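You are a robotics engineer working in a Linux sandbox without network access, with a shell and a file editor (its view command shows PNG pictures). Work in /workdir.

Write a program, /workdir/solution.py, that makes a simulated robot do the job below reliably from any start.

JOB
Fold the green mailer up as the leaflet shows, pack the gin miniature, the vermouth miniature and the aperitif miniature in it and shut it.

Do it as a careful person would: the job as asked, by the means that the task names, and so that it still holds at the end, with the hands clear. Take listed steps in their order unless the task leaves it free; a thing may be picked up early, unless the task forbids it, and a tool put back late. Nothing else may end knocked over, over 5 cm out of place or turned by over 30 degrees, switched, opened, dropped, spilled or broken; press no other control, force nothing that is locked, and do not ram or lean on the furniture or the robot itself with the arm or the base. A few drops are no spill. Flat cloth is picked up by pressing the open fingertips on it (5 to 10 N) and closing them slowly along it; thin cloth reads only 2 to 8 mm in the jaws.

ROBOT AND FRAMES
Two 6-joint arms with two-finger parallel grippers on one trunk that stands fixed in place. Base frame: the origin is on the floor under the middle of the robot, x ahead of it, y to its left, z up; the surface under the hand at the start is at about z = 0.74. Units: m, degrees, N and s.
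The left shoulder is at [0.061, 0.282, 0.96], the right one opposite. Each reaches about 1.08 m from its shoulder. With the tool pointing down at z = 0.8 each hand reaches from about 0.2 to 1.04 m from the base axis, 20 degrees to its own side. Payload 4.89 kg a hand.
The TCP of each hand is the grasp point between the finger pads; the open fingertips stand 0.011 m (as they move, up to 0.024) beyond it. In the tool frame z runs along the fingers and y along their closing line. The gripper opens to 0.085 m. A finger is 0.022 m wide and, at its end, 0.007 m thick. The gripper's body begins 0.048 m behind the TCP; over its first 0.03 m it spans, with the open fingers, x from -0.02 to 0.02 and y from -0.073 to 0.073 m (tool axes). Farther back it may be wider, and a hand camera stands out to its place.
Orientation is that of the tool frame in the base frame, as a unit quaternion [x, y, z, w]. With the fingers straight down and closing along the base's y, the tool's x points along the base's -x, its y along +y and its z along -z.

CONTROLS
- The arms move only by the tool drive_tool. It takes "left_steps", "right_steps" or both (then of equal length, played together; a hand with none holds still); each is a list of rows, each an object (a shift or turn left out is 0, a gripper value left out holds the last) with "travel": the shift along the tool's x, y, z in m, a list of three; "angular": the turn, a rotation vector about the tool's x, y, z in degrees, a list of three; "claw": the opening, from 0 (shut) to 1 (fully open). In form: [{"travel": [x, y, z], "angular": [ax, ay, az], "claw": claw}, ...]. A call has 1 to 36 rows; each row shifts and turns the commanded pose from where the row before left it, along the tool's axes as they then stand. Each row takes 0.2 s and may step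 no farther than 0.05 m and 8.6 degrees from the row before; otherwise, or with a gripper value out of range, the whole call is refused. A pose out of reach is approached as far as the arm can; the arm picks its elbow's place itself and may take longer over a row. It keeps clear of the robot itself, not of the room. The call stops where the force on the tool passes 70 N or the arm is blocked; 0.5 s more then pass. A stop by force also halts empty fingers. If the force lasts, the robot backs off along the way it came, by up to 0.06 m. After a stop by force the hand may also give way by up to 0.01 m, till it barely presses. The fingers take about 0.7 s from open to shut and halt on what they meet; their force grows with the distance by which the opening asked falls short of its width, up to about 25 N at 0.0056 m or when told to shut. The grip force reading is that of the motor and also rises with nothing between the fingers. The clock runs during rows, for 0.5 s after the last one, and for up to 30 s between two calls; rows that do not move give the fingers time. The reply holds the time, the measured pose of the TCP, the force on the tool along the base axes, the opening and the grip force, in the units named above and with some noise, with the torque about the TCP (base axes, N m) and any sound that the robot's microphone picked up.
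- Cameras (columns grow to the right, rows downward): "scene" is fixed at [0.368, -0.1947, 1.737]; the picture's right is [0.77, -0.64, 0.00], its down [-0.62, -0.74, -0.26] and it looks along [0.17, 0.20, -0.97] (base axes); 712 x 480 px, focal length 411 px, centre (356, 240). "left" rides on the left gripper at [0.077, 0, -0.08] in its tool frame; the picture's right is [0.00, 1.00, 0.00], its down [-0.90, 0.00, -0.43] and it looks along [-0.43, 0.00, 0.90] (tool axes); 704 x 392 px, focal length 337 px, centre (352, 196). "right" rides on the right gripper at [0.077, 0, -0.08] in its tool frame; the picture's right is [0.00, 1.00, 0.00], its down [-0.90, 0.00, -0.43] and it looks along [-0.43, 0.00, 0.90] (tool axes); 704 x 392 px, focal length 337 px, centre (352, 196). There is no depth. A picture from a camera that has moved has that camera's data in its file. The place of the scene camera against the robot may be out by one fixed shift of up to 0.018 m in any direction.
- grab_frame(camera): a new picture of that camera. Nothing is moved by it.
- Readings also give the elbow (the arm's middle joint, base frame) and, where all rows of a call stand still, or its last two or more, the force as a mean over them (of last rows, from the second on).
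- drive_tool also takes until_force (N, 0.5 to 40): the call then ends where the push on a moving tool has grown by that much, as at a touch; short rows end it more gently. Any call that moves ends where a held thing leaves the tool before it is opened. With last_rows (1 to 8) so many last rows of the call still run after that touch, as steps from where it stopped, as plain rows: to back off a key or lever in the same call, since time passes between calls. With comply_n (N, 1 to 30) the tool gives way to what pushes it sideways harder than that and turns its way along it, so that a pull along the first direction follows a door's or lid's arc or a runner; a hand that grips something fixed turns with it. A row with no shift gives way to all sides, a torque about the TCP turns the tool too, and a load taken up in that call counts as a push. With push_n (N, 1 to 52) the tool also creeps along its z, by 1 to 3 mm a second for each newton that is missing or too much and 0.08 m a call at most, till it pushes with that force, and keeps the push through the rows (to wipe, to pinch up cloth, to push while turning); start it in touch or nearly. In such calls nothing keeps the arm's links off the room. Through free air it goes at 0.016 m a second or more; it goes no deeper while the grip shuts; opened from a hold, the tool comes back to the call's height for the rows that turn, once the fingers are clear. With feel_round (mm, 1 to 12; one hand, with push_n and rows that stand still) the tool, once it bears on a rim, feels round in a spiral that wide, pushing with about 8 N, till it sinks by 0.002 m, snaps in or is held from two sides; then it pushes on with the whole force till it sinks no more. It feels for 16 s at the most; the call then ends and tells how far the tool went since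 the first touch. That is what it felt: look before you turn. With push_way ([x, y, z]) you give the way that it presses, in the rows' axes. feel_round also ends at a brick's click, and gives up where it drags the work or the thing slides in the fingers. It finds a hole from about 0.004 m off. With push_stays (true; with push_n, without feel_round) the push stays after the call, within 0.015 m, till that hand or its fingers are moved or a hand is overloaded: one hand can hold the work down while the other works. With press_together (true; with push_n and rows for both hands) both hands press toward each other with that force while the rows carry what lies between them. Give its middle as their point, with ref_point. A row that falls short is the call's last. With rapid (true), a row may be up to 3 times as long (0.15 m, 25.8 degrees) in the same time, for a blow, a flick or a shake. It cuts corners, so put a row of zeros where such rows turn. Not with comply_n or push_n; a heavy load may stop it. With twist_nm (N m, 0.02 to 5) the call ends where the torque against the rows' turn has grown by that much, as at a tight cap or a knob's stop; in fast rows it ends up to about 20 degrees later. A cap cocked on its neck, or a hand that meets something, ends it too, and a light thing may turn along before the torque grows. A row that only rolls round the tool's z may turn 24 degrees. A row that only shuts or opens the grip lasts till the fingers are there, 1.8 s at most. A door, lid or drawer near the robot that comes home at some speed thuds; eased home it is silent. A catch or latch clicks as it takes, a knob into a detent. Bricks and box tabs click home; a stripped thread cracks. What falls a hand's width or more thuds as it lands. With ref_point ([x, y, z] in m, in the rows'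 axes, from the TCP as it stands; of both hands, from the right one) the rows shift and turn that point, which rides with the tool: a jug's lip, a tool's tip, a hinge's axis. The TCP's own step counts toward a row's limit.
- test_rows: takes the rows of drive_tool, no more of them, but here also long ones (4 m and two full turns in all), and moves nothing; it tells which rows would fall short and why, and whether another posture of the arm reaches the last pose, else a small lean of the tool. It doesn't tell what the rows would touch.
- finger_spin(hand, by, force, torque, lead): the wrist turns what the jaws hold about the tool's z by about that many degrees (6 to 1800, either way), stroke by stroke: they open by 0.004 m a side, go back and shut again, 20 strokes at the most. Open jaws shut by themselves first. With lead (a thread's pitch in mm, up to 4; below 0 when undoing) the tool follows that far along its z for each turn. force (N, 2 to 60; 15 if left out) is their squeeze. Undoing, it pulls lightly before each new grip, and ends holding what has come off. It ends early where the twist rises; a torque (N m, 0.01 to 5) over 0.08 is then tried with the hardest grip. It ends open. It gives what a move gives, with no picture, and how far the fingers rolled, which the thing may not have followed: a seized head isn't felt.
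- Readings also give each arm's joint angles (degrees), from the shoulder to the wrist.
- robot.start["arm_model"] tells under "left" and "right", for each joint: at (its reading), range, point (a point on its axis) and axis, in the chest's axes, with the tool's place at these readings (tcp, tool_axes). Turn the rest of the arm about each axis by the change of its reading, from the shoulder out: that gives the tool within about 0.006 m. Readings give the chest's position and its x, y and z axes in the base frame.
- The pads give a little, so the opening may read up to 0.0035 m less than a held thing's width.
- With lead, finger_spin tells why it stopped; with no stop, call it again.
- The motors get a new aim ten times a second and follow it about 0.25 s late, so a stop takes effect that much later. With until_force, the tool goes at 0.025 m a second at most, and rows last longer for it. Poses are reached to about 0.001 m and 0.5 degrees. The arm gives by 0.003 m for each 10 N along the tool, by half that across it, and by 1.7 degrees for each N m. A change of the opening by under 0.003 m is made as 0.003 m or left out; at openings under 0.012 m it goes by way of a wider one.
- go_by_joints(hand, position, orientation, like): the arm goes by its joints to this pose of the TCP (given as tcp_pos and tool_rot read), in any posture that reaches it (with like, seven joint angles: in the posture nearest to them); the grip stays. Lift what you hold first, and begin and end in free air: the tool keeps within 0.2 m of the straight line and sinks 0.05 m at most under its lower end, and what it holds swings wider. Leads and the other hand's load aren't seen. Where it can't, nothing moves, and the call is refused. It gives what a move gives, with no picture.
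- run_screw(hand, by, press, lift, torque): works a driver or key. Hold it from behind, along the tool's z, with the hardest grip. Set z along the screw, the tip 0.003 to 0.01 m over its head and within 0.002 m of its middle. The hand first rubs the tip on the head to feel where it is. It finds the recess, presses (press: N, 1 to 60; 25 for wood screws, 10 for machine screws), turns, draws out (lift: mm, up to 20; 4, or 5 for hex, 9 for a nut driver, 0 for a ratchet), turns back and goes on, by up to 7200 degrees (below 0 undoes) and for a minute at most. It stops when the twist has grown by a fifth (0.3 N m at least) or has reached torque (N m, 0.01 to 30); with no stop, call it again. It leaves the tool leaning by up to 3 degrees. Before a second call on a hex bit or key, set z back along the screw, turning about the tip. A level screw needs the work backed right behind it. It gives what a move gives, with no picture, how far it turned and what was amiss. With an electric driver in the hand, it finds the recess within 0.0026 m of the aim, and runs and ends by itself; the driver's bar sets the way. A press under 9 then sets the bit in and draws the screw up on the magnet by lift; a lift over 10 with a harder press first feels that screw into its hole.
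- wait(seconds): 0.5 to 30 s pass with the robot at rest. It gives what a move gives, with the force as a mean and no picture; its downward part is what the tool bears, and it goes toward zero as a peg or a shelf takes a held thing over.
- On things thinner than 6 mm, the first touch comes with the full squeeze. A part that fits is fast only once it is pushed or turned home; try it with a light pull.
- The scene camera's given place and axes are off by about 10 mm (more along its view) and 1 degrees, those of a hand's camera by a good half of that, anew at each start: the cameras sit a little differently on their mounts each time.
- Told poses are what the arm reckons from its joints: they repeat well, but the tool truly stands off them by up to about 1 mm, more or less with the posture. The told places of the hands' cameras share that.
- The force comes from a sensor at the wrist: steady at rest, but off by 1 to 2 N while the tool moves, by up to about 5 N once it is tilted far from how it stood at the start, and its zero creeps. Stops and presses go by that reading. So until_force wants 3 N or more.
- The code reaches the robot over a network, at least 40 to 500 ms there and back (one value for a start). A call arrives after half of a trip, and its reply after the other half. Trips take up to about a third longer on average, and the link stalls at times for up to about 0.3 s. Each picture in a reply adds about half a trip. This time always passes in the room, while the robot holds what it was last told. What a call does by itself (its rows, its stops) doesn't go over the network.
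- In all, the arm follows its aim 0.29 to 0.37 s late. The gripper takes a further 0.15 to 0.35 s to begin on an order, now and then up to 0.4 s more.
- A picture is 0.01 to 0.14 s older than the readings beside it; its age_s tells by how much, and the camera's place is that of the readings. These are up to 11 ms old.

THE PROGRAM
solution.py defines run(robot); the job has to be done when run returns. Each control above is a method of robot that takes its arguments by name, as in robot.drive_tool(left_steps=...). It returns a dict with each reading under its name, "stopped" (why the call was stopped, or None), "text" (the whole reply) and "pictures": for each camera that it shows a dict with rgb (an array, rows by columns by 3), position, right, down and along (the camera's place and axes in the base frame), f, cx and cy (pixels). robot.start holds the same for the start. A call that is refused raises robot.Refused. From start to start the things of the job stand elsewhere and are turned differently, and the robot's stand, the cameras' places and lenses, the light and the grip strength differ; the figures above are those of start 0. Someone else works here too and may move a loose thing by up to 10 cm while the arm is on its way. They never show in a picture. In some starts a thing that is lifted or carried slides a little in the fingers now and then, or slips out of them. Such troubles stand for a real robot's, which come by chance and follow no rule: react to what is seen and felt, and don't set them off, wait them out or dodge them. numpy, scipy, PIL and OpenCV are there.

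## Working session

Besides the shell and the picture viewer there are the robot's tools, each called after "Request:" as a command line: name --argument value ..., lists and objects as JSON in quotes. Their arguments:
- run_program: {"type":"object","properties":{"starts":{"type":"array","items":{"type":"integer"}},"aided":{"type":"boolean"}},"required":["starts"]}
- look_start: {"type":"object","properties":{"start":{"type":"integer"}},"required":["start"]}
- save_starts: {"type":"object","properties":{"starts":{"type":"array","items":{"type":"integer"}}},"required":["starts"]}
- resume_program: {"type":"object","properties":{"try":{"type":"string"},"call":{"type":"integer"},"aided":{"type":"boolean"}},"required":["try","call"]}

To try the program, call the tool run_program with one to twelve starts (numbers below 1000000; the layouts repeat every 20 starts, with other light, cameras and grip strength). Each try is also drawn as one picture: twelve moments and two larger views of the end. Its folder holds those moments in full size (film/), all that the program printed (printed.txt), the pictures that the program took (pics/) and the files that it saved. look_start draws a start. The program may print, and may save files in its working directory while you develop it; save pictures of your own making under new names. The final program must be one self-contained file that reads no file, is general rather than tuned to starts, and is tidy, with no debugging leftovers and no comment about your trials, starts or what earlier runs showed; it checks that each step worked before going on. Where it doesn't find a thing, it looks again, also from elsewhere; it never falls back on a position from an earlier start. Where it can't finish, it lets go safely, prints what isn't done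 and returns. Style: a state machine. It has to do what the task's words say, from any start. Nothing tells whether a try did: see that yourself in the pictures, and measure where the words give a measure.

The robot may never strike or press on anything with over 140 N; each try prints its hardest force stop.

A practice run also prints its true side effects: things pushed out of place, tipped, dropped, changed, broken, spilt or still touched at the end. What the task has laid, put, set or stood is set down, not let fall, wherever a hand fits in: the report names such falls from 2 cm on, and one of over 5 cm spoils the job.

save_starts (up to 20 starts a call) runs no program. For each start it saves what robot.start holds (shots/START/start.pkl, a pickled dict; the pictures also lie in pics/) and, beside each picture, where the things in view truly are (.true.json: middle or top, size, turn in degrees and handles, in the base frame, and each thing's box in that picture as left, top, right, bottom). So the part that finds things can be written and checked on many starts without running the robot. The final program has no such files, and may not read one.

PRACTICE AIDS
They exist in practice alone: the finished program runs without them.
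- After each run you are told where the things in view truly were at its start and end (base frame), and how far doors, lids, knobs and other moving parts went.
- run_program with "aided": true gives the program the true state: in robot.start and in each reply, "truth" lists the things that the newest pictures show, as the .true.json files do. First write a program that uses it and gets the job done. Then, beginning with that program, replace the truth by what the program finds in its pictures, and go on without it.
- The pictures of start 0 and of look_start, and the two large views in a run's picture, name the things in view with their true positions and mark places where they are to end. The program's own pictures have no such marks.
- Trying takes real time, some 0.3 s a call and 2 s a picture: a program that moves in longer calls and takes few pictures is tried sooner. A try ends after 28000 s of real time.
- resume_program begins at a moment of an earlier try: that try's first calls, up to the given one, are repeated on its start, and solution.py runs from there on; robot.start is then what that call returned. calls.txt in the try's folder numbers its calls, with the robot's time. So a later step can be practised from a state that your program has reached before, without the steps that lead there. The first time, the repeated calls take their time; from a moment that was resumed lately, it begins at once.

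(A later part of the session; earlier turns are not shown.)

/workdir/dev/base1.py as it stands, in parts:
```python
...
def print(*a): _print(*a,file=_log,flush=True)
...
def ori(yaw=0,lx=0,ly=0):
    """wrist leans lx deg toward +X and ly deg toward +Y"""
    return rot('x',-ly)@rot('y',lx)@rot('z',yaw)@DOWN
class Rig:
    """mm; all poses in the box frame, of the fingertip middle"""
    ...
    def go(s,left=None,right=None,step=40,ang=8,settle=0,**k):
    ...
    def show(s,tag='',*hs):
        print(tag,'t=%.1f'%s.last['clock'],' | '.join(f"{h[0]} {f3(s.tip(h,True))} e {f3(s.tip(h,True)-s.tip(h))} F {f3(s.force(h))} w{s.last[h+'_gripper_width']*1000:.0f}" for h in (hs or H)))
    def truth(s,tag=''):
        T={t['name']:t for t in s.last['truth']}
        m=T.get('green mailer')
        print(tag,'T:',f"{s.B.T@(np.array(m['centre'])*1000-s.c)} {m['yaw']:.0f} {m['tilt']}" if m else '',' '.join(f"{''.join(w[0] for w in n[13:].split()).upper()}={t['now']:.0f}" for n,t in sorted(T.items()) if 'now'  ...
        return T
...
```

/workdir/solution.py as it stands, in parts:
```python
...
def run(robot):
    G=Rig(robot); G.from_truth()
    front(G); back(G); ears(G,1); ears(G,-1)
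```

View /workdir/v/a.jpg

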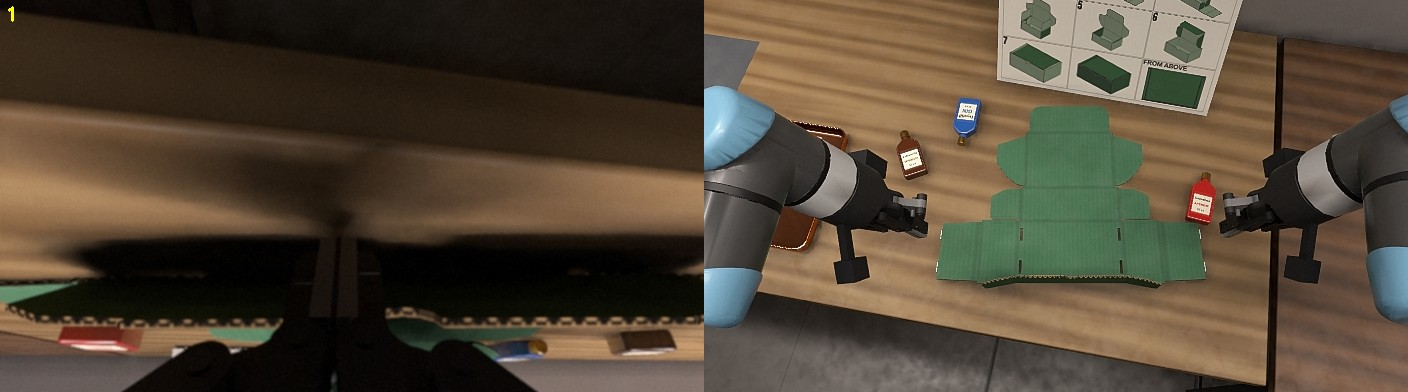

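```bash
cd /workdir && ls && cat dev/base1.py && cat dev/st1.py && ls runs
```

```text
dev
pics
runs
shots
solution.py
start0
v
import numpy as np, cv2, pickle
from scipy.spatial.transform import Rotation as Rot
np.set_printoptions(precision=1,suppress=True,linewidth=200)
H=('left','right')
_log=open('log.txt','w')
_print=print
def print(*a): _print(*a,file=_log,flush=True)
def f3(v): return ','.join('%.1f'%x for x in v)
def unit(v):
    v=np.asarray(v,float); return v/np.linalg.norm(v)
def rot(ax,deg):
    v=np.zeros(3); v['xyz'.index(ax)]=np.radians(deg); return Rot.from_rotvec(v).as_matrix()
def tipext(claw):
    dy=claw*42.6-5.7
    return np.sqrt(57.5**2-dy**2)-44+11
DOWN=np.array([[0,-1,0],[-1,0,0],[0,0,-1.]])  # box frame: camera on -Y, tool y along -X
def ori(yaw=0,lx=0,ly=0):
    """wrist leans lx deg toward +X and ly deg toward +Y"""
    return rot('x',-ly)@rot('y',lx)@rot('z',yaw)@DOWN
class Rig:
    """mm; all poses in the box frame, of the fingertip middle"""
    def __init__(s,robot):
        s.r=robot; s.last=robot.start; s.p={}; s.R={}; s.claw={}; s.n=0; s.log=[]
        for h in H: s.sync(h); s.claw[h]=float(np.clip(robot.start[h+'_gripper_width']/0.085,0,1))
        s.B=np.eye(3); s.c=np.zeros(3)
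    def sync(s,h):
        s.p[h]=np.array(s.last[h+'_tcp_pos'])*1000; s.R[h]=Rot.from_quat(s.last[h+'_tool_rot']).as_matrix()
    def setbox(s,x,y,yaw): s.c=np.array([x,y,740.]); s.B=rot('z',yaw)
    def tip(s,h,meas=False):
        if meas: p=np.array(s.last[h+'_tcp_pos'])*1000; R=Rot.from_quat(s.last[h+'_tool_rot']).as_matrix()
        else: p,R=s.p[h],s.R[h]
        return s.B.T@(p+R[:,2]*tipext(s.claw[h])-s.c)
    def force(s,h): return s.B.T@np.array(s.last[h+'_wrist_force'])
    def go(s,left=None,right=None,step=40,ang=8,settle=0,**k):
        W={h:w for h,w in (('left',left),('right',right)) if w is not None}
        N=max(len(w) for w in W.values()); rows={h:[] for h in W}
        for i in range(N):
            seg={}; n=1
            for h,ws in W.items():
                w=ws[min(i,len(ws)-1)]
                cl=w[2] if len(w)>2 else s.claw[h]
                Q=s.R[h] if len(w)<2 or w[1] is None else s.B@w[1]
                q=s.c+s.B@np.array(w[0],float)-Q[:,2]*tipext(cl)
                rv=Rot.from_matrix(s.R[h].T@Q).as_rotvec()
                n=max(n,int(np.ceil(max(np.linalg.norm(q-s.p[h])/step,np.degrees(np.linalg.norm(rv))/ang)-1e-6)))
                seg[h]=(q-s.p[h],rv,cl)
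            for h,(d,rv,cl) in seg.items():
                for j in range(n):
                    rows[h].append({'travel':(s.R[h].T@d/n/1000).tolist(),'angular':np.degrees(rv/n).tolist(),'claw':cl})
                    s.R[h]=s.R[h]@Rot.from_rotvec(rv/n).as_matrix()
                s.p[h]=s.p[h]+d; s.claw[h]=cl
        for h in W: rows[h]+=[{}]*settle
        n=len(next(iter(rows.values())))
        for i in range(0,n,36):
            s.last=s.r.drive_tool(**{h+'_steps':v[i:i+36] for h,v in rows.items()},**k)
            if s.last['stopped']:
                print('  stopped:',s.last['stopped'])
                for h in W: s.sync(h)
                break
        for h in W:
            e=s.tip(h,True)-s.tip(h)
            if np.linalg.norm(e)>20: print('  OFF',h,e,s.last['text'].split('clock')[0])
        t=s.last['text']
        for l in t.split('\n'):
            if l and not l.startswith(('clock','left_','right_','chest','left joints','right joints','stops so far','stopped in')): print('   >',l)
        return s.last
    def show(s,tag='',*hs):
        print(tag,'t=%.1f'%s.last['clock'],' | '.join(f"{h[0]} {f3(s.tip(h,True))} e {f3(s.tip(h,True)-s.tip(h))} F {f3(s.force(h))} w{s.last[h+'_gripper_width']*1000:.0f}" for h in (hs or H)))
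    def truth(s,tag=''):
        T={t['name']:t for t in s.last['truth']}
        m=T.get('green mailer')
        print(tag,'T:',f"{s.B.T@(np.array(m['centre'])*1000-s.c)} {m['yaw']:.0f} {m['tilt']}" if m else '',' '.join(f"{''.join(w[0] for w in n[13:].split()).upper()}={t['now']:.0f}" for n,t in sorted(T.items()) if 'now' in t and abs(t['now'])>0.5))
        return T
    def shot(s,c,tag=''):
        s.last=s.r.grab_frame(camera=c); s.n+=1
        im=s.last['pictures'][c]['rgb'][:,:,::-1].copy(); cv2.putText(im,f'{s.n} {tag}',(5,20),0,0.6,(0,255,255),2)
        cv2.imwrite(f's{s.n:02d}.png',im)
        if 'truth' in s.last: s.truth(f'[{s.n} {tag}]')
    def from_truth(s):
        T={t['name']:t for t in s.last['truth']}; m=T['green mailer']
        s.setbox(m['centre'][0]*1000,m['centre'][1]*1000,m['yaw'])
def sind(a): return np.sin(np.radians(a))
def cosd(a): return np.cos(np.radians(a))
def push2d(th,lean,L=65,d=22,half=11):
    """tip middle (u,z) from the hinge; u points from the panel to the base; lean>0: wrist toward the base"""
    e=np.array([-cosd(th),sind(th)]); n=np.array([-sind(th),-cosd(th)])
    up=np.array([sind(lean),cosd(lean)]); fw=np.array([cosd(lean),-sind(lean)])
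    if th<90+lean:
        E=L*e+1.5*n+[0,1.5]
        dd=min(d,(E[1]-1.5-max(0,-2*half*fw[1]*-1))/up[1]) if lean<0 else min(d,(E[1]-1.5)/up[1])
        c=E-dd*up
    else: c=(L-d)*e+1.5*n+[0,1.5]
    return c-half*fw
SIDE={1:('right','left'),-1:('left','right')}
def mir(sg,p,yaw,lx,ly,claw=None):
    w=([sg*p[0],p[1],p[2]],ori(sg*yaw,sg*lx,ly))
    return w if claw is None else w+(claw,)
def park(G,tag):
    G.go(left=[([-200,-30,230],ori(0,-20,0),0)],right=[([200,-30,230],ori(0,20,0),0)])
    G.shot('scene',tag); G.from_truth(); print('== end of',tag,'t=%.1f'%G.last['clock'])
def front(G):
    OL=ori(0,-20,15); OR=ori(0,0,1); X=22
    G.go(left=[([X,80,100],OL,0),([X,80,15],OL)],right=[([X,-135,100],OR,0),([X,-145,10],OR)])
    G.go(left=[([X,77,-3],OL)],right=[([X,-145,0],OR)],settle=2,step=5)
    def arc(a,r0): return ([X,59-11-r0*cosd(a),r0*sind(a)],OR)
    r0=179
    G.go(right=[arc(0,r0)],settle=2,step=3)
    G.go(right=[arc(a,r0+a*0.06) for a in (3,8,14,20,27,35)],settle=2,step=8)
    G.go(right=[arc(25,r0),arc(20,r0),arc(15,r0+5),arc(15,r0+15)],settle=2,step=8)
    OU=ori(0,0,-35)
    G.go(right=[([X,-150,12],OU),([X,-112,12],OU)],step=10)
    OL=ori(0,-20,30)
    G.go(left=[([X,80,30],None),([X,15,35],OL),([X,15,-2],OL)],step=8,settle=2); G.shot('right'); G.from_truth()
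    def P(th):
        lean=float(np.clip(th-95,-35,0)); u,z=push2d(th,lean,d=15); return ([X,-59+u,z],ori(0,0,lean))
    G.go(right=[P(a) for a in range(30,151,10)]+[P(155)],settle=3,step=10); G.show('front'); G.truth()
    G.go(right=[P(a) for a in range(150,60,-20)]+[([X,-110,90],OR)],step=15); G.truth('   back')
    G.go(left=[([X,25,100],OL)])
    park(G,'front')
def back(G):
    OL=ori(90,-30,0); X=0
    def P(th,L=239,d=25):
        lean=float(np.clip(th-115,-40,0)); u,z=push2d(th,lean,L=L,d=d,half=8); return ([X,59-u,z],ori(90,0,-lean))
    G.go(left=[([-155,0,100],OL,0),([-155,0,15],OL)],right=[([60,200,200],ori(60,0,20)),([X,330,100],ori(90,0,40)),([X,325,12],ori(90,0,40))])
    G.go(left=[([-155,0,-2],OL)],right=[([X,280,10],ori(90,0,40))],step=8); G.show()
    G.go(right=[P(a) for a in range(15,56,10)],step=25,settle=2); G.show(); G.shot('left')
    G.go(right=[P(a) for a in range(65,126,10)],step=25,settle=2); G.show(); G.truth()
    G.go(right=[P(130,160),P(135,100),P(140,80),P(147,80),P(153,80)],step=15,settle=2); G.show(); G.truth()
    G.go(right=[P(140,80),P(130,160),P(120),P(100),P(80),P(65),([100,200,260],ori(60,10,10))],step=25); G.truth()
    G.go(left=[([-170,0,100],OL)])
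    park(G,'back')
def ears(G,sg):
    w,h=SIDE[sg]
    G.go(**{h:[mir(sg,[-50,-12,110],-90,-12,0,0),mir(sg,[-40,-12,15],-90,-12,0)]})
    G.go(**{h:[mir(sg,[-40,-12,-5],-90,-12,0)]},step=6)
    for fb in (-1,1):
        def P(e,z=18,rho=42):
            c=np.array([90,fb*61.])+rho*np.array([cosd(e),-fb*sind(e)])+10*np.array([sind(e),fb*cosd(e)])
            E=[-40,0,45,90,135,180]
            if fb<0: yaw=0; lx=np.interp(e,E,[0,0,22,30,20,5]); ly=np.interp(e,E,[-25,-25,-18,0,8,10])
            else: yaw=np.interp(e,E,[90,90,90,60,20,0]); lx=np.interp(e,E,[30,30,35,30,20,5]); ly=np.interp(e,E,[25,25,5,-5,-10,-10])
            return mir(sg,[c[0],c[1],z],yaw,lx,ly)
        s=P(-35)
        G.go(**{w:[mir(sg,[210,fb*100,110],0 if fb<0 else 90,20,0),(np.add(s[0],[sg*40,0,15]),s[1]),s]})
        for es in (range(-20,91,15),range(100,176,15)):
            G.go(**{w:[P(e) for e in es]},step=10,settle=2); G.show('ear',w); G.shot(h)
        G.go(**{w:[P(150),P(135,40),P(120,80),mir(sg,[150,-20,110],0,20,0)]},step=15); G.truth()
    G.go(**{h:[mir(sg,[-60,-12,110],-90,-12,0,0)]})
    park(G,'ears%d'%sg)
002_start0
003_start9
004_start9
005_start9
006_start9
007_start9
008_start9
009_start9
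010_start9
011_start9
012_start9
013_start9
014_start9
```

```bash
cd /workdir && tail -40 solution.py && cat dev/mont.py dev/L && cat dev/geo.py && ls start0 start0/pics && ls runs/014* 
```

```text
    G.go(left=[([X,80,30],None),([X,15,35],OL),([X,15,-2],OL)],step=8,settle=2); G.shot('right'); G.from_truth()
    def P(th):
        lean=float(np.clip(th-95,-35,0)); u,z=push2d(th,lean,d=15); return ([X,-59+u,z],ori(0,0,lean))
    G.go(right=[P(a) for a in range(30,151,10)]+[P(155)],settle=3,step=10); G.show('front'); G.truth()
    G.go(right=[P(a) for a in range(150,60,-20)]+[([X,-110,90],OR)],step=15); G.truth('   back')
    G.go(left=[([X,25,100],OL)])
    park(G,'front')
def back(G):
    OL=ori(90,-30,0); X=0
    def P(th,L=239,d=25):
        lean=float(np.clip(th-115,-40,0)); u,z=push2d(th,lean,L=L,d=d,half=8); return ([X,59-u,z],ori(90,0,-lean))
    G.go(left=[([-155,0,100],OL,0),([-155,0,15],OL)],right=[([60,200,200],ori(60,0,20)),([X,330,100],ori(90,0,40)),([X,325,12],ori(90,0,40))])
    G.go(left=[([-155,0,-2],OL)],right=[([X,280,10],ori(90,0,40))],step=8); G.show()
    G.go(right=[P(a) for a in range(15,56,10)],step=25,settle=2); G.show(); G.shot('left')
    G.go(right=[P(a) for a in range(65,126,10)],step=25,settle=2); G.show(); G.truth()
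    G.go(right=[P(130,160),P(135,100),P(140,80),P(147,80),P(153,80)],step=15,settle=2); G.show(); G.truth()
    G.go(right=[P(140,80),P(130,160),P(120),P(100),P(80),P(65),([100,200,260],ori(60,10,10))],step=25); G.truth()
    G.go(left=[([-170,0,100],OL)])
    park(G,'back')
def ears(G,sg):
    w,h=SIDE[sg]
    G.go(**{h:[mir(sg,[-50,-12,110],-90,-12,0,0),mir(sg,[-40,-12,15],-90,-12,0)]})
    G.go(**{h:[mir(sg,[-40,-12,-5],-90,-12,0)]},step=6)
    for fb in (-1,1):
        def P(e,z=18,rho=42):
            c=np.array([90,fb*61.])+rho*np.array([cosd(e),-fb*sind(e)])+10*np.array([sind(e),fb*cosd(e)])
            E=[-40,0,45,90,135,180]
            if fb<0: yaw=0; lx=np.interp(e,E,[0,0,22,30,20,5]); ly=np.interp(e,E,[-25,-25,-18,0,8,10])
            else: yaw=np.interp(e,E,[90,90,90,60,20,0]); lx=np.interp(e,E,[30,30,35,30,20,5]); ly=np.interp(e,E,[25,25,5,-5,-10,-10])
            return mir(sg,[c[0],c[1],z],yaw,lx,ly)
        s=P(-35)
        G.go(**{w:[mir(sg,[210,fb*100,110],0 if fb<0 else 90,20,0),(np.add(s[0],[sg*40,0,15]),s[1]),s]})
        for es in (range(-20,91,15),range(100,176,15)):
            G.go(**{w:[P(e) for e in es]},step=10,settle=2); G.show('ear',w); G.shot(h)
        G.go(**{w:[P(150),P(135,40),P(120,80),mir(sg,[150,-20,110],0,20,0)]},step=15); G.truth()
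    G.go(**{h:[mir(sg,[-60,-12,110],-90,-12,0,0)]})
    park(G,'ears%d'%sg)
def run(robot):
    G=Rig(robot); G.from_truth()
    front(G); back(G); ears(G,1); ears(G,-1)
import sys,glob,cv2,numpy as np,os
d=sys.argv[1] if len(sys.argv)>1 and sys.argv[1]!='-' else sorted(glob.glob('/workdir/runs/*'))[-1]
fs=sorted(glob.glob(d+'/s[0-9]*.png'))
if len(sys.argv)>2: fs=[d+'/s%02d.png'%int(k) for k in sys.argv[2].split(',')]
ims=[]
for f in fs:
    im=cv2.imread(f)
    if im.shape[0]>400: im=im[44:436,4:708]
    ims.append(cv2.resize(im,(704,392)))
nc=2 if len(ims)<=6 else 3
if nc==3: ims=[cv2.resize(i,(528,294),interpolation=cv2.INTER_AREA) for i in ims]
while len(ims)%nc: ims.append(np.zeros_like(ims[0]))
cv2.imwrite('/workdir/v/a.jpg',np.vstack([np.hstack(ims[k:k+nc]) for k in range(0,len(ims),nc)]),[1,90])
print(d,len(fs))
#!/bin/bash
cut -c1-200 $(ls -d /workdir/runs/*|tail -1)/log.txt
import json,pickle,numpy as np,collections
D=collections.defaultdict(list)
for i in range(20):
    T={}
    for c in ['scene','left','right']:
        for t in json.load(open(f'shots/{i}/pics/000_{c}.true.json'))['things']: T[t['name']]=t
    m=T['green mailer']; c=np.array(m['centre'])
    tk=[T[n] for n in ('green mailer tuck flap','green mailer lid') if n in T]
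    a=np.radians(m['yaw'])
    if tk: d=np.array(tk[0]['pivot'])-c; a=np.arctan2(d[1],d[0])-np.pi/2
    R=np.array([[np.cos(a),-np.sin(a),0],[np.sin(a),np.cos(a),0],[0,0,1]])
    for n,t in T.items():
        if 'pivot' in t:
            D[n].append(np.r_[(np.array(t['centre'])-c)@R*1000,(np.array(t['pivot'])-c)@R*1000,(np.array(t.get('handles',[c])[0])-c)@R*1000,t['shut_open'],np.array(t['axis'])@R,t['pivot'][2]*1000])
np.set_printoptions(precision=1,suppress=True,linewidth=200)
for n in sorted(D): print(n[13:].ljust(20),len(D[n]),np.mean(D[n],0))
start0:
pics

start0/pics:
000_left.json
000_left.png
000_right.json
000_right.png
000_scene.json
000_scene.png
calls.txt
film
film.png
log.txt
pics
printed.txt
s01.png
s02.png
solution.py
```

View /workdir/start0/pics/000_scene.png

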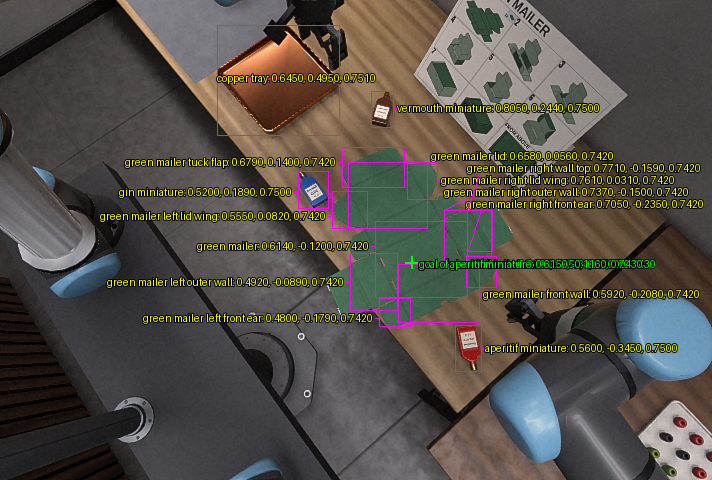

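View /workdir/runs/014_start9/film.png

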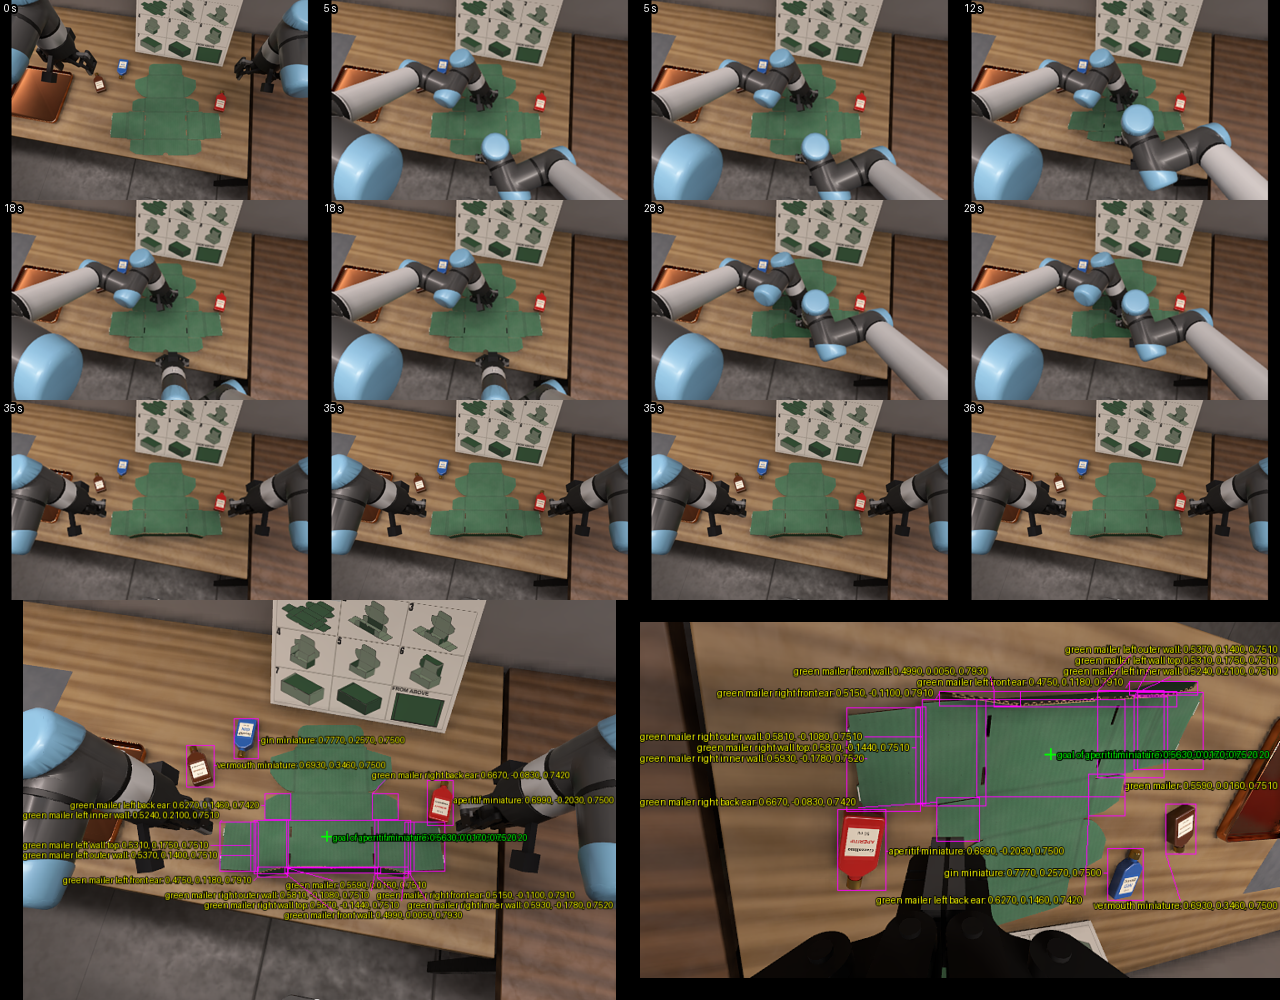

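```bash
cd /workdir && python3 -c "
import json
T=json.load(open('shots/9/pics/000_scene.true.json'))
for t in T['things']: print(t)
" | cut -c1-420; cat runs/014_start9/log.txt; cat runs/014_start9/calls.txt | cut -c1-150; ls v
```

```text
{'name': 'green mailer', 'centre': [0.551, 0.015, 0.741], 'size': [0.186, 0.118, 0.003], 'yaw': -80.0, 'tilt': 0, 'foot_top_z': [0.74, 0.743], 'box': [316, 268, 424, 335]}
{'name': 'gin miniature', 'centre': [0.777, 0.257, 0.75], 'size': [0.044, 0.097, 0.02], 'yaw': 93.0, 'tilt': 0, 'foot_top_z': [0.74, 0.76], 'box': [253, 142, 282, 190]}
{'name': 'green mailer inside', 'top': [0.555, 0.016, 0.743], 'size': [0.142, 0.091], 'yaw': -80.0}
{'name': 'vermouth miniature', 'centre': [0.693, 0.346, 0.75], 'size': [0.044, 0.097, 0.02], 'yaw': -60.0, 'tilt': 0, 'foot_top_z': [0.74, 0.76], 'box': [196, 174, 229, 224]}
{'name': 'aperitif miniature', 'centre': [0.698, -0.203, 0.75], 'size': [0.044, 0.097, 0.02], 'yaw': -96.0, 'tilt': 0, 'foot_top_z': [0.74, 0.76], 'box': [485, 217, 516, 270]}
{'name': 'green mailer right inner wall', 'centre': [0.584, -0.179, 0.741], 'handles': [[0.588, -0.203, 0.741]], 'moves': 'turns', 'axis': [-0.99, -0.17, 0.0], 'pivot': [0.579, -0.147, 0.741], 'now': 0.0, 'shut_open': [90.0, 0.0], 'box': [462, 270, 504, 333]}
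{'name': 'green mailer right wall top', 'centre': [0.578, -0.144, 0.741], 'moves': 'turns', 'axis': [-0.99, -0.17, 0.0], 'pivot': [0.578, -0.141, 0.741], 'now': 0.0, 'shut_open': [90.0, 0.0], 'box': [458, 270, 466, 333]}
{'name': 'green mailer right back ear', 'centre': [0.659, -0.084, 0.741], 'handles': [[0.659, -0.105, 0.741]], 'moves': 'turns', 'axis': [-0.99, -0.17, 0.0], 'pivot': [0.657, -0.058, 0.741], 'now': 0.0, 'shut_open': [90.0, 0.0], 'box': [419, 236, 450, 268]}
{'name': 'green mailer right outer wall', 'centre': [0.572, -0.109, 0.741], 'moves': 'turns', 'axis': [-0.99, -0.17, 0.0], 'pivot': [0.567, -0.077, 0.741], 'now': -0.0, 'shut_open': [90.0, 0.0], 'box': [422, 268, 463, 336]}
{'name': 'green mailer right lid wing', 'centre': [0.748, -0.059, 0.741], 'handles': [[0.764, -0.08, 0.741]], 'moves': 'turns', 'axis': [-0.99, -0.17, 0.0], 'pivot': [0.742, -0.035, 0.741], 'now': 0.0, 'shut_open': [90.0, 0.0], 'box': [413, 183, 443, 234]}
{'name': 'green mailer left inner wall', 'centre': [0.517, 0.21, 0.741], 'handles': [[0.513, 0.233, 0.741]], 'moves': 'turns', 'axis': [0.99, 0.17, 0.0], 'pivot': [0.523, 0.178, 0.741], 'now': 0.0, 'shut_open': [90.0, 0.0], 'box': [237, 270, 278, 332]}
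{'name': 'green mailer right front ear', 'centre': [0.482, -0.115, 0.741], 'handles': [[0.489, -0.134, 0.741]], 'moves': 'turns', 'axis': [-0.99, -0.17, 0.0], 'pivot': [0.475, -0.089, 0.741], 'now': -0.0, 'shut_open': [90.0, 0.0], 'box': [422, 336, 456, 372]}
{'name': 'green mailer left wall top', 'centre': [0.523, 0.175, 0.741], 'moves': 'turns', 'axis': [0.99, 0.17, 0.0], 'pivot': [0.524, 0.171, 0.741], 'now': 0.0, 'shut_open': [90.0, 0.0], 'box': [274, 270, 282, 332]}
{'name': 'green mailer left back ear', 'centre': [0.62, 0.145, 0.741], 'handles': [[0.613, 0.165, 0.741]], 'moves': 'turns', 'axis': [0.99, 0.17, 0.0], 'pivot': [0.626, 0.119, 0.741], 'now': 0.0, 'shut_open': [90.0, 0.0], 'box': [290, 236, 321, 267]}
{'name': 'green mailer left outer wall', 'centre': [0.529, 0.139, 0.741], 'moves': 'turns', 'axis': [0.99, 0.17, 0.0], 'pivot': [0.535, 0.107, 0.741], 'now': -0.0, 'shut_open': [90.0, 0.0], 'box': [277, 267, 318, 335]}
{'name': 'green mailer back wall', 'centre': [0.641, 0.031, 0.741], 'moves': 'turns', 'axis': [0.17, -0.99, 0.0], 'pivot': [0.609, 0.025, 0.741], 'now': -0.0, 'shut_open': [90.0, 0.0], 'box': [319, 235, 420, 269]}
[1 ] T: [0.7 3.9 1. ] -80 0 BW=9 FW=28 LOW=1 ROW=1
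front t=28.3 l 22.2,13.6,7.2 e 0.9,2.5,9.2 F -0.4,1.4,22.8 w0 | r 21.9,-25.6,29.3 e -0.1,-0.2,5.3 F 0.5,-6.3,11.5 w0
 T: [0.5 3.  1. ] -80 0 BW=9 FW=147 LFE=-28 RFE=-28 ROW=1
   back T: [0.5 3.  1. ] -80 0 BW=9 FW=77 LFE=-10 RFE=-10 ROW=1
[2 front] T: [-0.3  4.1 11. ] -80 9 FW=77 LFE=-10 RFE=-10
1 3.3 s drive_tool
2 5.4 s drive_tool
3 7.5 s drive_tool
4 12.0 s drive_tool
5 15.3 s drive_tool
6 17.8 s drive_tool
7 22.6 s drive_tool
8 22.7 s grab_frame
9 28.3 s drive_tool
10 31.9 s drive_tool
11 33.2 s drive_tool
12 35.4 s drive_tool
13 35.5 s grab_frame
a.jpg
a.png
b.png
c.png
sc0.jpg
sc12.jpg
sc18.jpg
sc6.jpg
top.jpg
```

```bash
cd /workdir && python3 - <<'E'
s=open('dev/base1.py').read()
s=s.replace("s.last=s.r.grab_frame(camera=c); s.n+=1","s.last={**s.last,**s.r.grab_frame(camera=c)}; s.n+=1")
open('dev/base1.py','w').write(s)
s=open('dev/st1.py').read()
s=s.replace("""    G.go(left=[([-155,0,-2],OL)],right=[([X,280,10],ori(90,0,40))],step=8); G.show()
""","""    G.go(left=[([-155,0,-3],OL)],step=5,settle=2); G.show(); G.truth()
    G.go(right=[([X,280,10],ori(90,0,40))],step=8); G.show()
""").replace("OL=ori(90,-30,0); X=0","OL=ori(90,-30,0); X=-30").replace("([-155,0,15],OL)],right=[([60,200,200]","([-155,0,25],OL)],right=[([60,200,200]")
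open('dev/st1.py','w').write(s)
E
cat > dev/mk <<'E'
#!/bin/bash
# usage: dev/mk 'body of run'
cd /workdir; cat dev/base1.py dev/st1.py > solution.py
echo "def run(robot):" >> solution.py; echo "    G=Rig(robot)" >> solution.py; echo "    $1" >> solution.py
python3 -m py_compile solution.py
E
chmod +x dev/mk; dev/mk 'G.from_truth(); front(G); back(G); ears(G,1); ears(G,-1)'
```

```text
(no output)
```

Request:
run_program --starts '[9]' --aided true

```text
start 9: the program ran to its end; ended at 145 s after 58 calls; force stops 0; side effects: none; picture: runs/015_start9/film.png
truly, at the start (base frame, m): green mailer middle [0.551, 0.015, 0.741], turned -80.0 degrees; gin miniature middle [0.777, 0.257, 0.75], turned 93.0 degrees; green mailer inside top [0.555, 0.016, 0.743], turned -80.0 degrees; vermouth miniature middle [0.693, 0.346, 0.75], turned -60.0 degrees; aperitif miniature middle [0.698, -0.203, 0.75], turned -96.0 degrees; green mailer right inner wall middle [0.584, -0.179, 0.741], turned to 0.0 degrees (shut 90.0, open 0.0); green mailer right wall top middle [0.578, -0.144, 0.741], turned to 0.0 degrees (shut 90.0, open 0.0); green mailer right back ear middle [0.659, -0.084, 0.741], turned to 0.0 degrees (shut 90.0, open 0.0); green mailer right outer wall middle [0.572, -0.109, 0.741], turned to -0.0 degrees (shut 90.0, open 0.0); green mailer right lid wing middle [0.748, -0.059, 0.741], turned to 0.0 degrees (shut 90.0, open 0.0); green mailer left inner wall middle [0.517, 0.21, 0.741], turned to 0.0 degrees (shut 90.0, open 0.0); green mailer right front ear middle [0.482, -0.115, 0.741], turned to -0.0 degrees (shut 90.0, open 0.0); green mailer left wall top middle [0.523, 0.175, 0.741], turned to 0.0 degrees (shut 90.0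, open 0.0); green mailer left back ear middle [0.62, 0.145, 0.741], turned to 0.0 degrees (shut 90.0, open 0.0); green mailer left outer wall middle [0.529, 0.139, 0.741], turned to -0.0 degrees (shut 90.0, open 0.0); green mailer back wall middle [0.641, 0.031, 0.741], turned to -0.0 degrees (shut 90.0, open 0.0)
truly, at the end (base frame, m): green mailer middle [0.557, 0.015, 0.751], turned -80.0 degrees; gin miniature middle [0.777, 0.257, 0.75], turned 93.0 degrees; green mailer inside top [0.561, 0.016, 0.752], turned -80.0 degrees; vermouth miniature middle [0.693, 0.346, 0.75], turned -60.0 degrees; aperitif miniature middle [0.698, -0.203, 0.75], turned -96.0 degrees; green mailer left front ear middle [0.471, 0.118, 0.791], turned to -13.5 degrees (shut 90.0, open 0.0); green mailer left inner wall middle [0.522, 0.21, 0.751], turned to -0.0 degrees (shut 90.0, open 0.0); green mailer left wall top middle [0.528, 0.175, 0.751], turned to -0.0 degrees (shut 90.0, open 0.0); green mailer left outer wall middle [0.535, 0.14, 0.751], turned to 0.1 degrees (shut 90.0, open 0.0); green mailer front wall middle [0.497, 0.005, 0.793], turned to 77.2 degrees (shut 90.0, open 0.0); green mailer right front ear middle [0.512, -0.11, 0.791], turned to -13.5 degrees (shut 90.0, open 0.0); green mailer left back ear middle [0.624, 0.146, 0.742], turned to 0.0 degrees (shut 90.0, open 0.0); green mailer left lid wing middle [0.717, 0.152, 0.742], turned to 0.0 degrees (shut 90.0, open 0.0); green mailer back wall middle [0.646, 0.031, 0.742], turned to 9.4 degrees (shut 90.0, open 0.0); green mailer right outer wall middle [0.579, -0.109, 0.751], turned to 0.1 degrees (shut 90.0, open 0.0); green mailer right wall top middle [0.585, -0.144, 0.751], turned to -0.0 degrees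 (shut 90.0, open 0.0)
truly, parts that move: green mailer right inner wall turns from 90 (shut) to 0 (open) degrees: 0 at the start, 0 to 0 on the way, -0 at the end; green mailer right wall top turns from 90 (shut) to 0 (open) degrees: 0 at the start, 0 to 0 on the way, -0 at the end; green mailer right back ear turns from 90 (shut) to 0 (open) degrees: 0 at the start, 0 to 0.1 on the way, 0.1 at the end; green mailer right outer wall turns from 90 (shut) to 0 (open) degrees: -0 at the start, -0 to 1.5 on the way, 0.1 at the end; green mailer right lid wing turns from 90 (shut) to 0 (open) degrees: 0 at the start, 0 to 0.1 on the way, 0.1 at the end; green mailer left inner wall turns from 90 (shut) to 0 (open) degrees: 0 at the start, 0 to 0 on the way, -0 at the end; green mailer right front ear turns from 90 (shut) to 0 (open) degrees: -0 at the start, -31.8 to -0 on the way, -13.5 at the end; green mailer left wall top turns from 90 (shut) to 0 (open) degrees: 0 at the start, 0 to 0 on the way, -0 at the end
```

```bash
cd /workdir && dev/L; python3 dev/mont.py
```

```text
[1 ] T: [0.7 3.9 1. ] -80 0 BW=9 FW=28 LOW=1 ROW=1
front t=28.3 l 22.0,12.7,7.3 e 0.7,1.6,9.3 F -1.0,-0.9,24.0 w0 | r 22.2,-27.2,28.7 e 0.2,-1.9,4.7 F 1.6,-10.8,11.8 w0
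 T: [0.2 1.  1. ] -80 0 BW=9 FW=148 LFE=-32 RFE=-32
   back T: [0.2 1.  1. ] -80 0 BW=9 FW=77 LFE=-14 RFE=-14
[2 front] T: [ 0.3  2.  11. ] -80 9 FW=77 LFE=-14 RFE=-14
== end of front t=35.4
  OFF left [-0.4 -0.1 74.8] 
  OFF right [  99.5 -140.7  188.7] 
   > right hand out of reach, approached as far as the arm can: row 12 (row 12: joint 3 at its end (1 is at the shoulder); short by 0.019 m and 4.0 degrees)
  OFF left [-0.2 -0.4 75.5] 
 t=41.2 l -155.2,-0.4,72.5 e -0.2,-0.4,75.5 F 0.3,1.1,-0.1 w0 | r 69.4,184.4,200.8 e 99.4,-140.6,188.8 F 0.8,-0.3,-1.1 w0
 T: [ 0.  0. 11.] -80 9 BW=9 FW=77 LFE=-14
  OFF right [  80.5 -131.7  172. ] 
 t=43.2 l -155.2,-0.4,72.5 e -0.2,-0.4,75.5 F 0.5,0.8,0.1 w0 | r 50.5,148.3,182.0 e 80.5,-131.7,172.0 F 1.3,-0.5,-1.3 w0
  OFF right [ -13.  -154.9  122.2] 
 t=46.4 l -155.1,-0.4,72.5 e -0.1,-0.4,75.5 F 0.6,0.8,0.4 w0 | r -43.0,34.2,293.0 e -13.0,-154.9,122.2 F 1.3,0.2,-1.6 w0
[3 ] T: [ 0.  0. 11.] -80 9 BW=9 FW=77 LFE=-14 RFE=-14
  OFF right [-123.4 -110.6   28.1] 
 t=50.5 l -155.1,-0.4,72.5 e -0.1,-0.4,75.5 F 0.5,1.0,0.3 w0 | r -153.4,-165.2,205.8 e -123.4,-110.6,28.1 F -0.1,0.9,0.6 w0
 T: [ 0.  0. 11.] -80 9 BW=9 FW=77 LFE=-14 RFE=-14
  OFF right [-41.1 -87.   68.9] 
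 t=54.6 l -155.1,-0.4,72.5 e -0.1,-0.4,75.5 F 0.5,1.0,0.5 w0 | r -71.1,-68.4,96.7 e -41.1,-87.0,68.9 F 0.0,0.8,0.9 w0
 T: [ 0.  0. 11.] -80 9 BW=9 FW=77 LFE=-14 RFE=-14
  OFF right [ -59.4 -247.2  138.3] 
 T: [ 0.  0. 11.] -80 9 BW=9 FW=77 LFE=-14 RFE=-14
  OFF left [-1.  -0.1 75.3] 
  OFF left [-0.2 -0.3 74.5] 
  OFF right [-167.1 -249.5   68.6] 
[4 back] T: [ 0.  0. 11.] -80 9 BW=9 FW=77 LFE=-14 RFE=-14
== end of back t=65.1
  OFF left [ 0.7 -0.2 75.5] 
  OFF left [ 0.3  0.1 75.1] 
  OFF right [-112.6 -142.2   50.5] 
  OFF right [ -77.  -147.9   76.4] 
ear t=77.5 r 26.6,-167.9,94.4 e -77.0,-147.9,76.4 F 0.2,-0.2,1.7 w0
[5 ] T: [ 0.  0. 11.] -80 9 BW=9 FW=77 LFE=-14 RFE=-14
  OFF right [ -80.  -114.2   57.4] 
ear t=81.2 r -31.0,-161.6,75.4 e -80.0,-114.2,57.4 F 0.5,0.1,0.6 w0
[6 ] T: [ 0.  0. 11.] -80 9 BW=9 FW=77 LFE=-14 RFE=-14
  OFF right [-115.4 -195.3   75.6] 
 T: [ 0.  0. 11.] -80 9 BW=9 FW=77 LFE=-14 RFE=-14
  OFF right [ -29.7 -177.7  122. ] 
  OFF right [ -59.2 -156.2   91.8] 
ear t=93.4 r 44.4,-136.2,109.8 e -59.2,-156.2,91.8 F 0.1,0.3,2.0 w0
[7 ] T: [ 0.  0. 11.] -80 9 BW=9 FW=77 LFE=-14 RFE=-14
  OFF right [ -38.1 -132.2   93.9] 
ear t=97.1 r 10.9,-84.9,111.9 e -38.1,-132.2,93.9 F -0.6,0.6,0.8 w0
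[8 ] T: [ 0.  0. 11.] -80 9 BW=9 FW=77 LFE=-14 RFE=-14
  OFF right [-115.1 -196.3   75.3] 
 T: [ 0.  0. 11.] -80 9 BW=9 FW=77 LFE=-14 RFE=-14
  OFF left [-0.7 -0.8 74.7] 
  OFF left [-1.  -0.  74.6] 
  OFF right [-166.9 -250.2   68.5] 
[9 ears1] T: [ 0.  0. 11.] -80 9 BW=9 FW=77 LFE=-14 RFE=-14
== end of ears1 t=105.0
  OFF right [ -62.2 -114.7   69.8] 
  OFF right [ -55.7 -109.9   71.6] 
  OFF left [-17.1   0.4  82.1] 
   > left hand out of reach, approached as far as the arm can: row 10 (row 10: the arm would meet the other arm; short by 0.017 m and 0.0 degrees)
  OFF left [-16.6   0.   81.9] 
ear t=117.5 l -120.2,-20.0,99.9 e -16.6,0.0,81.9 F 0.4,1.0,0.1 w0
[10 ] T: [ 0.  0. 11.] -80 9 BW=9 FW=77 LFE=-14 RFE=-14
  OFF left [-16.9  -0.   82. ] 
ear t=121.2 l -66.0,-47.4,100.0 e -16.9,-0.0,82.0 F 0.1,0.5,0.0 w0
[11 ] T: [ 0.  0. 11.] -80 9 BW=9 FW=77 LFE=-14 RFE=-14
  OFF left [-17.   -1.1  82. ] 
 T: [ 0.  0. 11.] -80 9 BW=9 FW=77 LFE=-14 RFE=-14
  OFF left [-16.2  -1.2  81.5] 
  OFF left [-16.9  -0.7  81.5] 
ear t=133.4 l -120.6,19.4,99.5 e -16.9,-0.7,81.5 F 0.5,1.0,0.0 w0
[12 ] T: [ 0.  0. 11.] -80 9 BW=9 FW=77 LFE=-14 RFE=-14
  OFF left [-17.2  -0.3  82.3] 
ear t=137.1 l -66.3,47.0,100.3 e -17.2,-0.3,82.3 F 0.2,-0.2,0.0 w0
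[13 ] T: [ 0.  0. 11.] -80 9 BW=9 FW=77 LFE=-14 RFE=-14
  OFF left [-17.1  -0.8  81.8] 
 T: [ 0.  0. 11.] -80 9 BW=9 FW=77 LFE=-14 RFE=-14
  OFF right [ -96.4 -150.1   64.1] 
  OFF left [-17.5  -0.6  81.2] 
  OFF right [-167.2 -250.1   68.4] 
[14 ears-1] T: [ 0.  0. 11.] -80 9 BW=9 FW=77 LFE=-14 RFE=-14
== end of ears-1 t=145.1
/workdir/runs/015_start9 14
```

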